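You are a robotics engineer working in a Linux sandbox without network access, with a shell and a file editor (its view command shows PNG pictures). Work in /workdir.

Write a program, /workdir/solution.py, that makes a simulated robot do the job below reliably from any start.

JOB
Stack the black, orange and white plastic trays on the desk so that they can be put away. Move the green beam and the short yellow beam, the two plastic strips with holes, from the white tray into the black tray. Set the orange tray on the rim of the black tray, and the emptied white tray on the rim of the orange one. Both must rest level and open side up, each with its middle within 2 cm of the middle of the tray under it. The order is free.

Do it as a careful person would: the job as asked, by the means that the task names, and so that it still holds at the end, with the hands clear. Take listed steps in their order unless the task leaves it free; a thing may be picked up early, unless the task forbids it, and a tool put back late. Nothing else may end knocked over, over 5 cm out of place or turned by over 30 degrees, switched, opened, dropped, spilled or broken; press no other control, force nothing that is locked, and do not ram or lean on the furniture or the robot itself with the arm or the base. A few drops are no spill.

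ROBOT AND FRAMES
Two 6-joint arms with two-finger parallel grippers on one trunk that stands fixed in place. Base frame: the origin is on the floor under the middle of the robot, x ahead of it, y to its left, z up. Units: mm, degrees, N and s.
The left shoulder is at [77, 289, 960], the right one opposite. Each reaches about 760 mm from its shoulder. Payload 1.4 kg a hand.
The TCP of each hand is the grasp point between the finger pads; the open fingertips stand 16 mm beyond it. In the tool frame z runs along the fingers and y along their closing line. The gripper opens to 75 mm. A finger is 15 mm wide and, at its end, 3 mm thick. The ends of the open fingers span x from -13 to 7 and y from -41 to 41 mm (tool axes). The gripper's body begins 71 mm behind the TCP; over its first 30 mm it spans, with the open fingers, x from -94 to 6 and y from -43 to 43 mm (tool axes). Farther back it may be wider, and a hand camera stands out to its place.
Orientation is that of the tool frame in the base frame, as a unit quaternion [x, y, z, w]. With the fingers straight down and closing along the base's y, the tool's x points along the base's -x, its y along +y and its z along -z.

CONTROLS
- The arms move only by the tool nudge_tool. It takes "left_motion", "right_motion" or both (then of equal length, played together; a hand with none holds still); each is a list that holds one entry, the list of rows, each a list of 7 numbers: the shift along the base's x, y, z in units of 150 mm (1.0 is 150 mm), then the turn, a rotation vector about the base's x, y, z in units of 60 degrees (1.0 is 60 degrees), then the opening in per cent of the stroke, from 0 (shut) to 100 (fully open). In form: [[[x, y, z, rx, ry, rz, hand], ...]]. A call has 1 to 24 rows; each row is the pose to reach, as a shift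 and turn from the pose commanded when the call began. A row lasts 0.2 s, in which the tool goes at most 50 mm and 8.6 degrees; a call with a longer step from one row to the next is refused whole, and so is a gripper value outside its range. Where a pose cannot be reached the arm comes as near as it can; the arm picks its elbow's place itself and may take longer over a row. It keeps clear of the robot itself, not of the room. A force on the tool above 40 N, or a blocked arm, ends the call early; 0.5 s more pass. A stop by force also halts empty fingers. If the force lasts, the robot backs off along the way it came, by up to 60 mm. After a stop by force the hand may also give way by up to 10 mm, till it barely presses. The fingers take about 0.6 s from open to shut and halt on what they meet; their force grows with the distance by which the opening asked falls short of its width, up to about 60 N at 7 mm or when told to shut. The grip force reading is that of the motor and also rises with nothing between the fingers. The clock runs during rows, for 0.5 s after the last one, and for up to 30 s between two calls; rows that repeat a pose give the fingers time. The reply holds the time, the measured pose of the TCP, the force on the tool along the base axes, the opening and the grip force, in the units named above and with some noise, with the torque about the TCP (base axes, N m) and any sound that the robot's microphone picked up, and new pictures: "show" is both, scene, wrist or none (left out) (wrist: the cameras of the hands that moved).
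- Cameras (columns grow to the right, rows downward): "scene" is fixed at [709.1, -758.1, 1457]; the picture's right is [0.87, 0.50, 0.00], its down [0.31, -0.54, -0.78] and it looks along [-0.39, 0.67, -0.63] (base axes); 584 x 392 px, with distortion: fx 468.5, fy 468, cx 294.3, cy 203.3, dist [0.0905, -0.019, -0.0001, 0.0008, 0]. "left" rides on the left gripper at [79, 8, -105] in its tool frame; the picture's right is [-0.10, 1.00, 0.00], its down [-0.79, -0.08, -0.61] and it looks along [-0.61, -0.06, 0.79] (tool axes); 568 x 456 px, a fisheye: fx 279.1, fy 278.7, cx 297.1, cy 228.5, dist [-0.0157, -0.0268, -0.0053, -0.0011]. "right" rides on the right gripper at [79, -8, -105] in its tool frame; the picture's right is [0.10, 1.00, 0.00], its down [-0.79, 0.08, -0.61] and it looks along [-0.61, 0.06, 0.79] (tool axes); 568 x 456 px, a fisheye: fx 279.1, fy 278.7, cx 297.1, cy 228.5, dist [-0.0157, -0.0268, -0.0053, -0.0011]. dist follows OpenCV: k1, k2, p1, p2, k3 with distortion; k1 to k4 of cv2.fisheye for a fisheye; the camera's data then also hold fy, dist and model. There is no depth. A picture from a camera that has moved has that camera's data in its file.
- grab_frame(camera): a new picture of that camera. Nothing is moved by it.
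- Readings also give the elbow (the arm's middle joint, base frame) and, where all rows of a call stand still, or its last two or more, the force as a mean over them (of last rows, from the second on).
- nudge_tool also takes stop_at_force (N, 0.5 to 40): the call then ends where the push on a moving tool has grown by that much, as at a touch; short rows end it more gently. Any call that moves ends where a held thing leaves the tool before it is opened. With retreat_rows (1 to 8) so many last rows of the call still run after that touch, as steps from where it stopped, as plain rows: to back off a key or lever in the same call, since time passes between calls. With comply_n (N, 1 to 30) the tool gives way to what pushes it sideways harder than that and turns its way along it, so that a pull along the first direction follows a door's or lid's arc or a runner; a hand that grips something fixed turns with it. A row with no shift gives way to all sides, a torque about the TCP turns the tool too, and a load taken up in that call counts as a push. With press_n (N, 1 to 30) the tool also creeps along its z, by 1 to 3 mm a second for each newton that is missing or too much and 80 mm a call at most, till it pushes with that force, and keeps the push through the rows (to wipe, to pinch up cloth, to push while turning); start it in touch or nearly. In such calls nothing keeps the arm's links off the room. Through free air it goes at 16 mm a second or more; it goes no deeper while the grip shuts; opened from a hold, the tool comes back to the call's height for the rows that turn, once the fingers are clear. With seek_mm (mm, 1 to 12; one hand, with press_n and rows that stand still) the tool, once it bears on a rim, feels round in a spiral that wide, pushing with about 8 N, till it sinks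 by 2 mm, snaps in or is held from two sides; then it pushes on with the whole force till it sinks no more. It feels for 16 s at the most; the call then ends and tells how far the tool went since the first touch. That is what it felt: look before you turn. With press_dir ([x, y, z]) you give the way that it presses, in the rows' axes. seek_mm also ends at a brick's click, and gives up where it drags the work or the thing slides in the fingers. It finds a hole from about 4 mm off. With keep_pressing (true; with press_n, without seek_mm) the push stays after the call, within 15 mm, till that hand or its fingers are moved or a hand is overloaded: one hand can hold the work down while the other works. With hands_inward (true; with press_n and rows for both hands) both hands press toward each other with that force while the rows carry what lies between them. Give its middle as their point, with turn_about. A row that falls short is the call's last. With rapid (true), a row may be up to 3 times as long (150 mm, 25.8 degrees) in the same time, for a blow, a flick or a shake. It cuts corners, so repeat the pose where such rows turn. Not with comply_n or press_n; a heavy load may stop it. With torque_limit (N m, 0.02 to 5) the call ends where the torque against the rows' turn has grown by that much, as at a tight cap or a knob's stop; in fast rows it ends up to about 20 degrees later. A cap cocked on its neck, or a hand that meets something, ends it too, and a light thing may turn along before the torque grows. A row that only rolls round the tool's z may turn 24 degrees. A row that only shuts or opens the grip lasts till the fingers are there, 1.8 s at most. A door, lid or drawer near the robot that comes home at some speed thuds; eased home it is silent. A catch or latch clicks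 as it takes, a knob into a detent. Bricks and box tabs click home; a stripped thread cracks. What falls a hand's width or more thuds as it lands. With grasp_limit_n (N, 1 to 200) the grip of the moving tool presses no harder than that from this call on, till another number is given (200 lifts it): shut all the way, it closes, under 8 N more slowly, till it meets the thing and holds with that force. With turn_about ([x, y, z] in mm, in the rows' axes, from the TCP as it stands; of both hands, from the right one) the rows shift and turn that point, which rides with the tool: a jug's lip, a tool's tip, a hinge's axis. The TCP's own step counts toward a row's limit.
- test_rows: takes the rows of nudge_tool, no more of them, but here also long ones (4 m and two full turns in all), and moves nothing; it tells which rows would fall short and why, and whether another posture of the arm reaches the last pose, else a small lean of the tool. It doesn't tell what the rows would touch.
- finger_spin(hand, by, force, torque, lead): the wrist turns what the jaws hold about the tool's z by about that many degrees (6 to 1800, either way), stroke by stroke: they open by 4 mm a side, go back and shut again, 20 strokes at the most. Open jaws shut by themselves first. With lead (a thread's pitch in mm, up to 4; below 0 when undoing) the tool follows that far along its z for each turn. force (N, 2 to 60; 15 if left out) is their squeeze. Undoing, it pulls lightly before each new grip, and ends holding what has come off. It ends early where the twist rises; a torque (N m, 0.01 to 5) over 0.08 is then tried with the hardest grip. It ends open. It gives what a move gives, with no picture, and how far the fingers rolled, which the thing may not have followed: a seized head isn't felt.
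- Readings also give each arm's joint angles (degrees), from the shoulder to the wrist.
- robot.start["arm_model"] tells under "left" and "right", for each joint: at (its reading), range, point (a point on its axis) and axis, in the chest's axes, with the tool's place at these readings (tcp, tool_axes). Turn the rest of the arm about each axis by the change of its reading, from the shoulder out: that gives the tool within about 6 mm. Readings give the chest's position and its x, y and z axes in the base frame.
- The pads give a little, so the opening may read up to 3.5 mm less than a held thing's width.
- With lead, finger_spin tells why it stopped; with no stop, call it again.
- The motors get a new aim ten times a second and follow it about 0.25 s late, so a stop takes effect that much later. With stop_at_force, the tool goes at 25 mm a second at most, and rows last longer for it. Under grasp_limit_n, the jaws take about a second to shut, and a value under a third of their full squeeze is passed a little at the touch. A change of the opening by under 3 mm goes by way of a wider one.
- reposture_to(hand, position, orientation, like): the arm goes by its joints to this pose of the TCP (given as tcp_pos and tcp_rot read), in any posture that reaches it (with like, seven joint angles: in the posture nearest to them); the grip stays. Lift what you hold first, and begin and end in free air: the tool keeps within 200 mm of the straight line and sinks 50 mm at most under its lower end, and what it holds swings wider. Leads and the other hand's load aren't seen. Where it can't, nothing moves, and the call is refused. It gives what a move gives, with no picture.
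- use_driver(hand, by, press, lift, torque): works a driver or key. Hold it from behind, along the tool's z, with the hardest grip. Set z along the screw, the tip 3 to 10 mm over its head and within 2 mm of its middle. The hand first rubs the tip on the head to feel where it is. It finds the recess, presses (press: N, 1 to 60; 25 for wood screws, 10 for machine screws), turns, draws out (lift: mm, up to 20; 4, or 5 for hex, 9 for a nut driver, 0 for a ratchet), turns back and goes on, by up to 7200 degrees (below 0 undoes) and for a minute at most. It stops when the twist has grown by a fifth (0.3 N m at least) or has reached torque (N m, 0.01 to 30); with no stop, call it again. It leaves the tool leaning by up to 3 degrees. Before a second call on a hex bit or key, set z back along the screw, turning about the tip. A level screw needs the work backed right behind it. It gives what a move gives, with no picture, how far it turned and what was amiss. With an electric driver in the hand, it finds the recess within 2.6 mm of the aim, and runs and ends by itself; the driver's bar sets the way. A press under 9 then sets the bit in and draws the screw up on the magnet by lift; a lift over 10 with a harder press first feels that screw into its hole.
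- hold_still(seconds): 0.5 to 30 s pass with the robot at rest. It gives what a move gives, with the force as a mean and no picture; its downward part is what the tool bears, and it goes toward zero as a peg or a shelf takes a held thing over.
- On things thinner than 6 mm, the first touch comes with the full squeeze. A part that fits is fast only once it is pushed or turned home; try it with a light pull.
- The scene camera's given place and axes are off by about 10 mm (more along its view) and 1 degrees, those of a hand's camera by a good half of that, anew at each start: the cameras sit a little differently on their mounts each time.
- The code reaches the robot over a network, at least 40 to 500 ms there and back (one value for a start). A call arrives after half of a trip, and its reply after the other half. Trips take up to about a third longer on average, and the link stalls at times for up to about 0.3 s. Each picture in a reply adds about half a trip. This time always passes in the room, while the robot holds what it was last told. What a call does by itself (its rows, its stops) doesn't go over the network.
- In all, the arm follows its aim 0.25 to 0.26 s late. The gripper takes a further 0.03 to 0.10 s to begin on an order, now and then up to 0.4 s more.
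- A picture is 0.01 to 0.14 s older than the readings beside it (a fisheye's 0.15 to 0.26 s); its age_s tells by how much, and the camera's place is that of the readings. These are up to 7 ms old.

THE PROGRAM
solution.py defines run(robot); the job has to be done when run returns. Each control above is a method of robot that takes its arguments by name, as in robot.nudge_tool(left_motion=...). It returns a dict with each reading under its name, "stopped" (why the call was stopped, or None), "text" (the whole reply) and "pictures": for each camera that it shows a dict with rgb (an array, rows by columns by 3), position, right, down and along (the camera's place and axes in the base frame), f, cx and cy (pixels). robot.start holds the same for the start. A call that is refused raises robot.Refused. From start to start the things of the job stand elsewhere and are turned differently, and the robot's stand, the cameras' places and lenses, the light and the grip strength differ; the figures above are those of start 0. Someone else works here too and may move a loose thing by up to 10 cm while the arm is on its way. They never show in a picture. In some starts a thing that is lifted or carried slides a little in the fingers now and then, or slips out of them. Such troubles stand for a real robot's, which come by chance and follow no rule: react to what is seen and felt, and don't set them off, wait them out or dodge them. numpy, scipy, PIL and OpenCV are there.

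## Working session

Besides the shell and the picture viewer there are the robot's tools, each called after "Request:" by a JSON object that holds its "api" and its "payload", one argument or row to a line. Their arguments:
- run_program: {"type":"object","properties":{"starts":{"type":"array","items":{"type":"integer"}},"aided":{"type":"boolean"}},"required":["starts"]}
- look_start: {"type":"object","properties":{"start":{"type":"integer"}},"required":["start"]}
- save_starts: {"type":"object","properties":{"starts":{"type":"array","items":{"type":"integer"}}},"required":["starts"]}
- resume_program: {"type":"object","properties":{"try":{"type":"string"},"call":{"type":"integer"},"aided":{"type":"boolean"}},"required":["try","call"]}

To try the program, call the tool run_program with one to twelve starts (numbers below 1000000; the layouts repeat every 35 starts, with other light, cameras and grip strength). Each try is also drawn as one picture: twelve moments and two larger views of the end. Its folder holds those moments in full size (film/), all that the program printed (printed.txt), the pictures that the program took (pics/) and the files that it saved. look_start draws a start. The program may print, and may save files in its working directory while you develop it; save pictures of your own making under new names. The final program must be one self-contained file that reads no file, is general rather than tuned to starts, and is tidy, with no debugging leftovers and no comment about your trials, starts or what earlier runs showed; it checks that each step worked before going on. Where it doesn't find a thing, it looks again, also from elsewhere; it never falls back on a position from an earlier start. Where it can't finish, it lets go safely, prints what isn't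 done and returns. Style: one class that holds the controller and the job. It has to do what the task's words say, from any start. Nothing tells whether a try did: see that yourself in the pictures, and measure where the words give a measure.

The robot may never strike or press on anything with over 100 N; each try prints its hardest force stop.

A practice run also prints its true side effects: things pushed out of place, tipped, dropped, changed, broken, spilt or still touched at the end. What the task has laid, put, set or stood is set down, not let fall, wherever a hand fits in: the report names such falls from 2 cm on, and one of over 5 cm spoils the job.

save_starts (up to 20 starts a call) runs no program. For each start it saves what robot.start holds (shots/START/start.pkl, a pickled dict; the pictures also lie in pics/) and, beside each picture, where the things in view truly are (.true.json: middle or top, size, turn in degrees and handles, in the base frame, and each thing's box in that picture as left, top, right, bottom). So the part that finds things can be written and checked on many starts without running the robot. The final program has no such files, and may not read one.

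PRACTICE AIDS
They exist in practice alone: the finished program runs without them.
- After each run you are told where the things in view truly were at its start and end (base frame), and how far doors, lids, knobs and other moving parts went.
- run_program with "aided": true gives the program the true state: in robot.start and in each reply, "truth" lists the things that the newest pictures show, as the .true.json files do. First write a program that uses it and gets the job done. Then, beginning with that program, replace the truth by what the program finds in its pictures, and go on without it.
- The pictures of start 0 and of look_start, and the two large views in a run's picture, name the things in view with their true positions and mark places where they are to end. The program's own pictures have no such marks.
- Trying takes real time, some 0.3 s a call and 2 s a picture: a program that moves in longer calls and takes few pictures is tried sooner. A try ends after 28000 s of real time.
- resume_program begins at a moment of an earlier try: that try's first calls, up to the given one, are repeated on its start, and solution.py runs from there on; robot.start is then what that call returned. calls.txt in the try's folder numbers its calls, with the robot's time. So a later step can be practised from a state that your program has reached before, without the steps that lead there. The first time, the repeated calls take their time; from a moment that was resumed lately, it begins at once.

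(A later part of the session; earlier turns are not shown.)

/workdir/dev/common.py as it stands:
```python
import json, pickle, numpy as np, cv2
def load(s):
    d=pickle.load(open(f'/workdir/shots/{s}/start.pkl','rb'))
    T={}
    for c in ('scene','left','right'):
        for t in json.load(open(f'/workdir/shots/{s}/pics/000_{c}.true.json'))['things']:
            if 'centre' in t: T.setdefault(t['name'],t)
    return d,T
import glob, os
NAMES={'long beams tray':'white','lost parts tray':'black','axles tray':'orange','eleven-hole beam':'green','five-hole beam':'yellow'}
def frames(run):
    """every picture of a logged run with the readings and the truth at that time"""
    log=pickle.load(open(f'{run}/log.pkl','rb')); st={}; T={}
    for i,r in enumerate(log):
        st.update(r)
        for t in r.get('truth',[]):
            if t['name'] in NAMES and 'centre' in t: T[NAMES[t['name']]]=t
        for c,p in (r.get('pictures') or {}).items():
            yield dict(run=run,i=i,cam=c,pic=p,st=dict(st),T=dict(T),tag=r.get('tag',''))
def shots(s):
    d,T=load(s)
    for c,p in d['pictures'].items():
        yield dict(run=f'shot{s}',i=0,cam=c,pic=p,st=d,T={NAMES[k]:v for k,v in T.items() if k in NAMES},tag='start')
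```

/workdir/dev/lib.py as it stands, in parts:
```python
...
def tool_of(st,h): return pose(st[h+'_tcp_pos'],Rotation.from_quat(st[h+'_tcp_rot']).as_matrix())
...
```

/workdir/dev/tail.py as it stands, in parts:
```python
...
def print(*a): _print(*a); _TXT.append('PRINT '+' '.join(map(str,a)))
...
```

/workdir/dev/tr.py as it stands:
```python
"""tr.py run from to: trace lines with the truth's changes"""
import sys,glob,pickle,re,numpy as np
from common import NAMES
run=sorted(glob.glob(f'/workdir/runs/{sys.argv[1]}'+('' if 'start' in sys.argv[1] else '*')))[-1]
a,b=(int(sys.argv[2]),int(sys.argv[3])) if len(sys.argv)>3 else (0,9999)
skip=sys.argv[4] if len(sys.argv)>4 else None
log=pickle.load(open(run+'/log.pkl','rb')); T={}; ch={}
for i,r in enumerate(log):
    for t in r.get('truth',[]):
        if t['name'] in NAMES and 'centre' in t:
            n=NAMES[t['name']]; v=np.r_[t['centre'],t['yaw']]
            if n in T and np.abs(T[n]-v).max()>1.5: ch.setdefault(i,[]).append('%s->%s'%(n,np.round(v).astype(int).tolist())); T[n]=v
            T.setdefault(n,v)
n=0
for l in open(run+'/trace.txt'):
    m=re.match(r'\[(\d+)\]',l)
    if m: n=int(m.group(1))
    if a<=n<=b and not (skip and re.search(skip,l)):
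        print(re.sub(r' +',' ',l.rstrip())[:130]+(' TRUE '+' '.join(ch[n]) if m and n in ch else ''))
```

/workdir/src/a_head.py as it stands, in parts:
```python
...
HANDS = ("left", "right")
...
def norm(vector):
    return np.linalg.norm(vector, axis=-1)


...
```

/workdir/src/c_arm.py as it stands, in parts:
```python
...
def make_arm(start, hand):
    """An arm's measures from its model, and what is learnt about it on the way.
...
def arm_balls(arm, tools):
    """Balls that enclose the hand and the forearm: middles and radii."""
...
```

View /workdir/dev/m0.png

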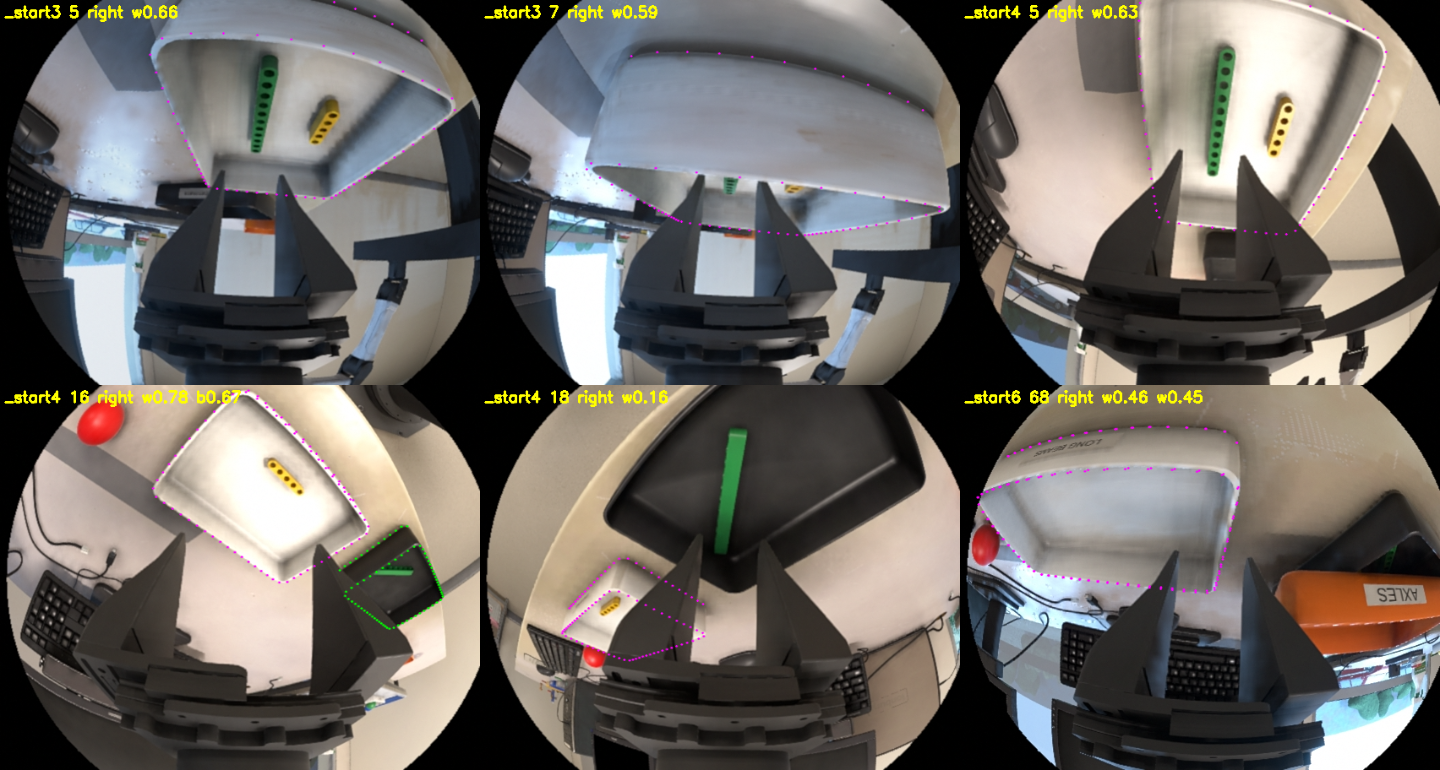

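```bash
cd /workdir/dev; python3 tr.py 007_start4 7 14 | head -40; python3 - <<'E'
import pickle
log=pickle.load(open('/workdir/runs/007_start5/log.pkl','rb'))
print(log[12]['text'][:1500]); print(log[12]['left_tcp_pos'],log[12]['right_joint angles'])
print(log[0]['arm_model']['right'])
E
python3 tr.py 007_start1 10 22 fit | head -40
```

```text
[7] look right
 fit white 0.56 0.46 [ 531. -227.9 740.2 89.9] tilt 0.3 [0.5 0.4 0.3 0.3 1.1 0.4]
 fit white 0.56 0.46 [ 531. -227.9 740.2 89.9] tilt 0.3 [0.5 0.4 0.3 0.3 1.1 0.4]
 register white True [ 530.8 -227.9 740. 89.9] twist [-0.8 0.4 0. ] lift 1.70
 beam green True [ 551.2 -225.3 744. -89.9]
[8] t=24.9 right rows=4 p=[551.1, -228.7, 762.6] F=[-1.9, -0.7, 2.4] w=32.1
 miss [-0.6 0.9 -2.7 0.4 0.2 0.2] ang [90.1 12.7 -3.7]
[9] t=26.2 right rows=2 p=[550.8, -228.6, 762.5] F=[-3.0, -0.9, 2.9] w=8.4 TRUE green->[551, -230, 749, -92] yellow->[507, -230, 749, -90] white->[533, -230, 760, -90]
[10] look right
[11] t=29.0 right rows=6 p=[550.9, -228.9, 812.6] F=[-1.0, -0.2, -3.9] w=8.4 TRUE green->[551, -230, 798, -92]
 miss [ 0. 0.2 3.6 0. -0.1 -0.1] ang [89.8 12.3 -3.8]
[12] t=31.8 right rows=11 p=[480.6, -27.9, 813.9] F=[-4.2, -2.7, -0.3] w=8.4 TRUE green->[482, -30, 800, -81]
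 miss [ 0.5 1.6 0.5 0.1 -0.1 0.4] ang [101. 13.2 -3.3]
[13] look right
 fit black 0.50 0.73 [475.9 15.2 738.5 97. ] tilt 1.2 [0.3 0.8 0.5 0.6 1.5 0.3]
 fit black 0.60 0.70 [474.6 26.6 738.6 97.1] tilt 0.5 [0.3 0.6 0.5 0.4 1. 0.3]
 register black True [474.2 26.2 740. 97.1] twist [-1.2 0.7 0.1] lift 3.36
PRINT the thing has been moved
[14] t=33.8 right rows=3 p=[480.0, -28.5, 827.2] F=[1.3, 0.7, -3.1] w=8.4 TRUE green->[481, -31, 812, -81]
 miss [ 0.8 0.8 1.4 0.2 -0.2 -0. ] ang [100.5 12.9 -2.8]
time_s: 34.1
left_tcp_pos: [300.1, 144.2, 1007.6]
left_tcp_rot: [-0.001, 1.0, 0.003, -0.004]
left_contact_force: [0.0, 1.0, 0.1]
left_ft_torque: [0.0, 0.0, 0.0]
left_grip_width: 74.9
left_gripper_force: 0.0
left_joint angles: [28.7, 12.3, 0.0, 84.7, 83.6, 90.0, 28.8]
left_elbow: [126.0, 264.4, 1217.1]
right_tcp_pos: [424.7, 43.5, 815.0]
right_tcp_rot: [-0.361, 0.921, 0.04, 0.139]
right_contact_force: [-4.9, -5.6, -0.1]
right_ft_torque: [0.03, -0.01, 0.03]
right_grip_width: 8.6
right_gripper_force: 52.3
right_joint angles: [43.8, 52.8, 0.0, 65.2, 45.5, 91.8, 0.8]
right_elbow: [227.9, -143.5, 1121.4]
right hand out of reach, approached as far as the arm can: row 11 (row 11: the arm would meet the other arm; short by 13.0 mm and 3.0 degrees)
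right joints allow a turn about the tool's z of: [120.0, 0.0]
chest position: [0.0, -0.1, 960.2]
chest axes: [[1.0, 0.0, 0.0], [0.0, 1.0, 0.0], [0.0, 0.0, 1.0]]
[300.1, 144.2, 1007.6] [43.8, 52.8, 0.0, 65.2, 45.5, 91.8, 0.8]
{'at': [-33.12, 24.75, 0.0, 83.86, 70.8, 90.52, -32.98], 'range': [[-148.0, 173.0], [-88.0, 118.0], [0.0, 0.0], [2.0, 175.0], [-88.0, 88.0], [2.0, 178.0], [-118.0, 118.0]], 'point': [[60.0, -300.0, -40.9], [76.8, -310.9, 0.0], [76.8, -310.9, 0.0], [169.3, -371.3, 239.7], [379.8, -508.6, 218.4], [413.5, -530.6, 144.8], [380.6, -509.5, 109.1]], 'axis': [[0.0, 0.0, 1.0], [0.5464, 0.8375, 0.0], [0.0, 0.0, 0.0], [0.5464, 0.8375, 0.0], [0.5464, 0.8375, 0.0], [-0.8375, 0.5464, -0.0101], [0.0036, -0.0131, -0.9999]], 'slides': [False, False, False, False, False, False, False], 'tcp': [337.0, -511.1, -22.0], 'tool_axes': [[-1.0, 0.0025, -0.0036], [0.0025, 0.9999, -0.0131], [0.0036, -0.0131, -0.9999]]}
[10] t=25.9 right rows=4 p=[548.0, -233.2, 765.7] F=[4.3, -0.4, 2.7] w=32.4
 miss [ 0.8 1.8 -3.4 -0.2 -0.1 0.4] ang [90.1 31.8 -4.5]
[11] t=27.1 right rows=2 p=[546.6, -232.6, 764.2] F=[-4.4, 0.5, 3.2] w=8.6 TRUE green->[548, -230, 749, -93] yellow->[512, -230, 749, -90] white->[537, -230, 760, -90]
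[12] look right
[13] t=29.9 right rows=6 p=[546.0, -233.3, 817.1] F=[-2.3, 1.4, -3.2] w=8.6 TRUE green->[547, -230, 800, -92]
 miss [ 0.2 1.1 1.5 -0. 0.1 -0.1] ang [89.5 31.8 -3.7]
[14] t=33.5 right rows=15 p=[491.2, 86.4, 819.0] F=[-5.2, -4.8, 1.0] w=8.6 TRUE green->[498, 76, 796, -145]
 miss [ 0.5 0. -2.1 0.1 0. -0.1] ang [34.2 32.7 0.9]
[15] look right
 register black True [530.7 95.7 740. 168. ] twist [-0.5 2.6 -2. ] lift -6.55
[16] t=36.7 right rows=9 p=[490.9, 96.4, 782.6] F=[0.0, -0.6, 1.9] w=8.6 TRUE green->[498, 86, 760, -146]
 miss [ 0.7 -0.6 -1.7 -0.1 -0.2 0.1] ang [33.5 32.7 0.9]
[17] look right
 register black True [530.3 96.5 740. 167.9] twist [-0.3 2.9 -2.2] lift -7.20
[18] t=38.8 right rows=4 p=[493.4, 98.5, 772.3] F=[1.0, 0.2, 2.4] w=8.6 TRUE green->[500, 89, 749, -146]
 miss [-2.1 -1.8 -4.7 -0.3 0.4 -0.1] ang [33.4 32.7 0.9]
[19] t=40.0 right rows=2 p=[494.5, 98.8, 771.9] F=[1.6, 1.3, 2.7] w=22.0 TRUE green->[500, 91, 749, -147] black->[530, 85, 760, 168]
[20] t=42.1 right rows=7 p=[494.1, 99.1, 832.0] F=[0.3, -0.1, -2.7] w=22.1
 miss [ 0.4 -0.3 3.9 0.2 -0.2 -0.2] ang [33.4 33.5 0.8]
[21] look right
 register black True [530.3 98.9 740. 167.8] twist [-0.4 2.8 -2.2] lift -8.56
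 beam green True [ 501.7 107.5 744. -145.9]
PRINT maximum recursion depth exceeded
[22] look scene
Traceback (most recent call last):
 File "solution.py", line 1014, in run
 try: _run(_Proxy(robot))
 ~~~~^^^^^^^^^^^^^^^
 File "solution.py", line 972, in run
 TrayStacker(robot).run()
 ~~~~~~~~~~~~~~~~~~~~~~^^
 File "solution.py", line 954, in run
 self.retry(self.move_beam, colour)
 ~~~~~~~~~~^^^^^^^^^^^^^^^^^^^^^^^^
 File "solution.py", line 963, in retry
 return step(*what)
 File "solution.py", line 872, in move_beam
 view = self.inspect(hand, "white")
 File "solution.py", line 846, in inspect
 self.travel(hand, self.viewpoint(hand, self.trays[colour], 62, 230, near=near), STROKE)Traceback (most recent call last):
  File "/workdir/dev/tr.py", line 19, in <module>
    print(re.sub(r' +',' ',l.rstrip())[:130]+(' TRUE '+' '.join(ch[n]) if m and n in ch else ''))
    ~~~~~^^^^^^^^^^^^^^^^^^^^^^^^^^^^^^^^^^^^^^^^^^^^^^^^^^^^^^^^^^^^^^^^^^^^^^^^^^^^^^^^^^^^^^^^
BrokenPipeError: [Errno 32] Broken pipe
```

```bash
cd /workdir/dev; cat > t8.py <<'E'
from lib import *
for run in sorted(glob.glob('/workdir/runs/00[67]*')):
    log=pickle.load(open(run+'/log.pkl','rb')); A={h:make_arm(log[0],h) for h in HANDS}; out=[]
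    for i,r in enumerate(log):
        if 'time_s' not in r or i==0: continue
        B={h:arm_balls(A[h],tool_of(r,h)) for h in HANDS}
        g=norm(B['left'][0][:,None]-B['right'][0])-B['left'][1][:,None]-B['right'][1]
        out.append((round(g.min()),i,'meet' in r['text'],tuple(map(int,np.unravel_index(g.argmin(),g.shape)))))
        if 'out of reach' in r['text'] and 'meet' not in r['text']: print([l for l in r['text'].split('\n') if 'out of' in l])
    print(run[-10:],sorted(out)[:3],[o for o in out if o[2]][:4])
E
python3 t8.py; python3 tr.py 006_start0 51 63 "miss|register"|cut -c1-170;  python3 tr.py 007_start2 46 92 "miss|register|look"|cut -c1-170 | grep -B1 "held\|TRUE" | grep -v "^--" | cut -c1-150
```

```text
006_start0 [(46, 62, False, (3, 1)), (55, 18, False, (3, 7)), (56, 55, False, (3, 1))] []
007_start1 [(21, 20, False, (3, 6)), (23, 14, False, (3, 6)), (35, 16, False, (3, 6))] []
007_start2 [(33, 12, False, (3, 7)), (45, 18, False, (3, 6)), (50, 66, False, (4, 6))] []
007_start3 [(287, 2, False, (6, 6)), (356, 4, False, (3, 3)), (375, 6, False, (3, 3))] []
007_start4 [(74, 14, False, (3, 6)), (77, 12, False, (3, 6)), (91, 17, False, (3, 7))] []
["right hand out of reach, approached as far as the arm can: row 1 (row 1: the arm can't take that pose from this posture; short by 0.0 mm and 3.0 degrees)"]
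007_start5 [(25, 14, True, (3, 7)), (26, 12, True, (3, 7)), (26, 16, False, (3, 7))] [(26, 12, True, (3, 7)), (25, 14, True, (3, 7))]
007_start6 [(79, 61, False, (6, 3)), (82, 54, False, (6, 3)), (82, 56, False, (6, 3))] []
[51] t=112.1 left rows=15 p=[514.3, -19.0, 819.7] F=[-5.0, 3.2, 0.1] w=2.3 TRUE orange->[603, 24, 809, -154]
[52] look left
[53] look scene
[54] look right
 fit orange 0.55 0.78 [605. 29.2 790.6 26.8] tilt 1.7 [1.2 2.7 1.2 0.5 0.4 1. ]
 fit black 0.50 0.54 [610.1 7.1 739.1 123.1] tilt 0.4 [1.3 1.8 1.6 0.6 0.5 0.7]
 held 0.55 [-3.5 24.5 10.6 -1.4 1. 1.7]
[55] t=115.5 left rows=5 p=[515.1, -40.5, 822.3] F=[-5.9, 4.3, -0.5] w=2.3 TRUE orange->[605, 0, 814, -155]
[56] look right
 fit orange 0.58 0.80 [607.9 7.1 794.6 25.2] tilt 0.2 [1. 2.2 1. 0.4 0.4 0.8]
 fit black 0.47 0.46 [609.9 7.2 739.2 123.5] tilt 0.4 [1.3 1.8 1.7 0.6 0.6 0.7]
 held 0.58 [-0.5 2.4 14.6 0.2 -0. 0.1]
[57] t=117.8 left rows=3 p=[514.7, -42.9, 814.1] F=[-5.3, 4.1, -0.1] w=2.3 TRUE orange->[604, -3, 805, -156]
[58] look right
 fit orange 0.60 0.80 [607.9 4.7 785.1 24.6] tilt 0.3 [1. 2.1 1.1 0.4 0.4 0.7]
 fit black 0.42 0.37 [607.9 4.7 739.9 124.2] tilt 0.1 [1.8 2.5 1.8 0.7 0.6 0.9]
 held 0.60 [-0.6 0. 5.1 0.2 0.3 -0.5]
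[59] t=120.3 left rows=4 p=[517.9, -45.0, 808.0] F=[0.7, 0.9, 1.4] w=2.3 TRUE orange->[607, -4, 800, -155]
[60] look right
 fit orange 0.60 0.79 [611.5 4.1 780.3 24.9] tilt 0.6 [1. 2.2 1.1 0.5 0.4 0.7]
 fit black 0.41 0.34 [607.6 4.9 740. 124.2] tilt 0.0 [1.9 2.5 1.8 0.7 0.6 0.8]
 held 0.60 [ 3. -0.5 0.3 0.1 -0.6 -0.2]
[61] t=122.6 left rows=2 p=[517.6, -45.1, 807.6] F=[-3.7, 2.8, 1.0] w=36.2 TRUE orange->[615, -2, 800, -156]
[62] t=124.6 left rows=6 p=[518.2, -48.4, 864.3] F=[-4.9, 3.0, -2.5] w=36.2
[63] look right
 fit orange 0.56 0.84 [466.2 223. 740.9 88.4] tilt 0.5 [0.5 0.4 0.7 0.4 0.5 0.2]
[47] t=101.1 left rows=2 p=[405.0, 221.0, 757.9] F=[-0.6, 0.9, 7.6] w=2.5 TRUE orange->[469, 224, 766, -90]
[49] t=103.5 left rows=6 p=[400.1, 225.1, 807.5] F=[0.3, 0.0, -3.6] w=2.5 TRUE orange->[464, 226, 811, -90]
[51] t=106.7 left rows=10 p=[487.5, 61.4, 804.1] F=[-4.4, 3.0, -0.6] w=2.5 TRUE orange->[551, 51, 806, -101]
 fit black 0.59 0.47 [552. 48.2 739.4 -3.3] tilt 0.1 [0.5 1.1 0.9 0.6 0.6 0.6]
 held 0.59 [-6. 6.1 10.4 1.6 -0.9 2.2]
[55] t=110.2 left rows=4 p=[493.1, 59.3, 809.8] F=[-11.7, 3.9, 0.4] w=2.5 TRUE orange->[554, 44, 811, -104]
 fit black 0.59 0.48 [552.1 47.8 739.8 -3.4] tilt 0.0 [0.5 1.2 1. 0.6 0.6 0.6]
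 held 0.61 [-0.2 2.8 13. 0.8 -1. -0.2]
[57] t=112.8 left rows=3 p=[493.7, 57.1, 804.0] F=[-6.8, 2.7, -0.6] w=2.5 TRUE orange->[555, 43, 804, -104]
 fit black 0.59 0.48 [552.1 48.3 739.4 -3.5] tilt 0.1 [0.5 1.2 1. 0.6 0.6 0.7]
 held 0.59 [-1.1 -1.4 7. 0.2 0.3 0.1]
[59] t=115.5 left rows=4 p=[493.0, 58.1, 800.9] F=[7.3, -4.6, 5.9] w=2.5 TRUE orange->[555, 43, 801, -104]
 fit black 0.60 0.48 [552.2 48.2 739.5 -3.4] tilt 0.1 [0.5 1.2 0.9 0.6 0.6 0.7]
 held 0.59 [-1.1 0.6 2.8 0.4 0.3 -0.1]
[75] t=148.7 right rows=2 p=[528.3, -135.5, 763.0] F=[3.1, 1.7, 0.1] w=2.5
[77] t=151.6 right rows=9 p=[525.6, -137.6, 862.7] F=[0.0, -0.2, -3.6] w=2.5 TRUE white->[530, -231, 855, -89]
[79] t=156.6 right rows=19 p=[462.9, 46.6, 861.9] F=[-5.3, -4.6, -1.0] w=2.5 TRUE white->[557, 25, 843, -14]
 fit orange 0.51 0.43 [558.2 39.6 780.3 76. ] tilt 0.2 [1.2 1.3 1.4 0.6 0.5 0.8]
 held 0.59 [ 3.1 -18.2 6.7 -0.3 1.3 -0.1]
[83] t=160.4 right rows=5 p=[456.2, 62.9, 867.2] F=[-4.3, -3.4, -1.7] w=2.5 TRUE white->[551, 42, 849, -14]
 fit orange 0.51 0.40 [558.1 39.5 780.2 76. ] tilt 0.3 [1.3 1.4 1.5 0.6 0.5 0.8]
 held 0.60 [-2.5 -3.3 11.5 -0.9 0.5 0.5]
[85] t=162.7 right rows=3 p=[456.3, 65.3, 860.4] F=[-0.8, 0.2, 0.0] w=2.5 TRUE white->[551, 43, 842, -15]
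 fit orange 0.50 0.36 [558.3 39.4 780.3 76.1] tilt 0.2 [1.5 1.5 1.6 0.6 0.6 0.8]
 held 0.62 [-2.8 -1.9 4.7 -0.8 0.7 -0.2]
[87] t=165.4 right rows=4 p=[461.1, 66.2, 856.2] F=[5.0, 2.5, 4.6] w=2.5 TRUE white->[554, 46, 841, -15]
 fit orange 0.50 0.35 [558.4 39.3 780.1 76.1] tilt 0.2 [1.5 1.5 1.6 0.6 0.6 0.8]
 held 0.61 [ 1.3 1.5 3.4 -0.2 -0.9 -0.2]
```

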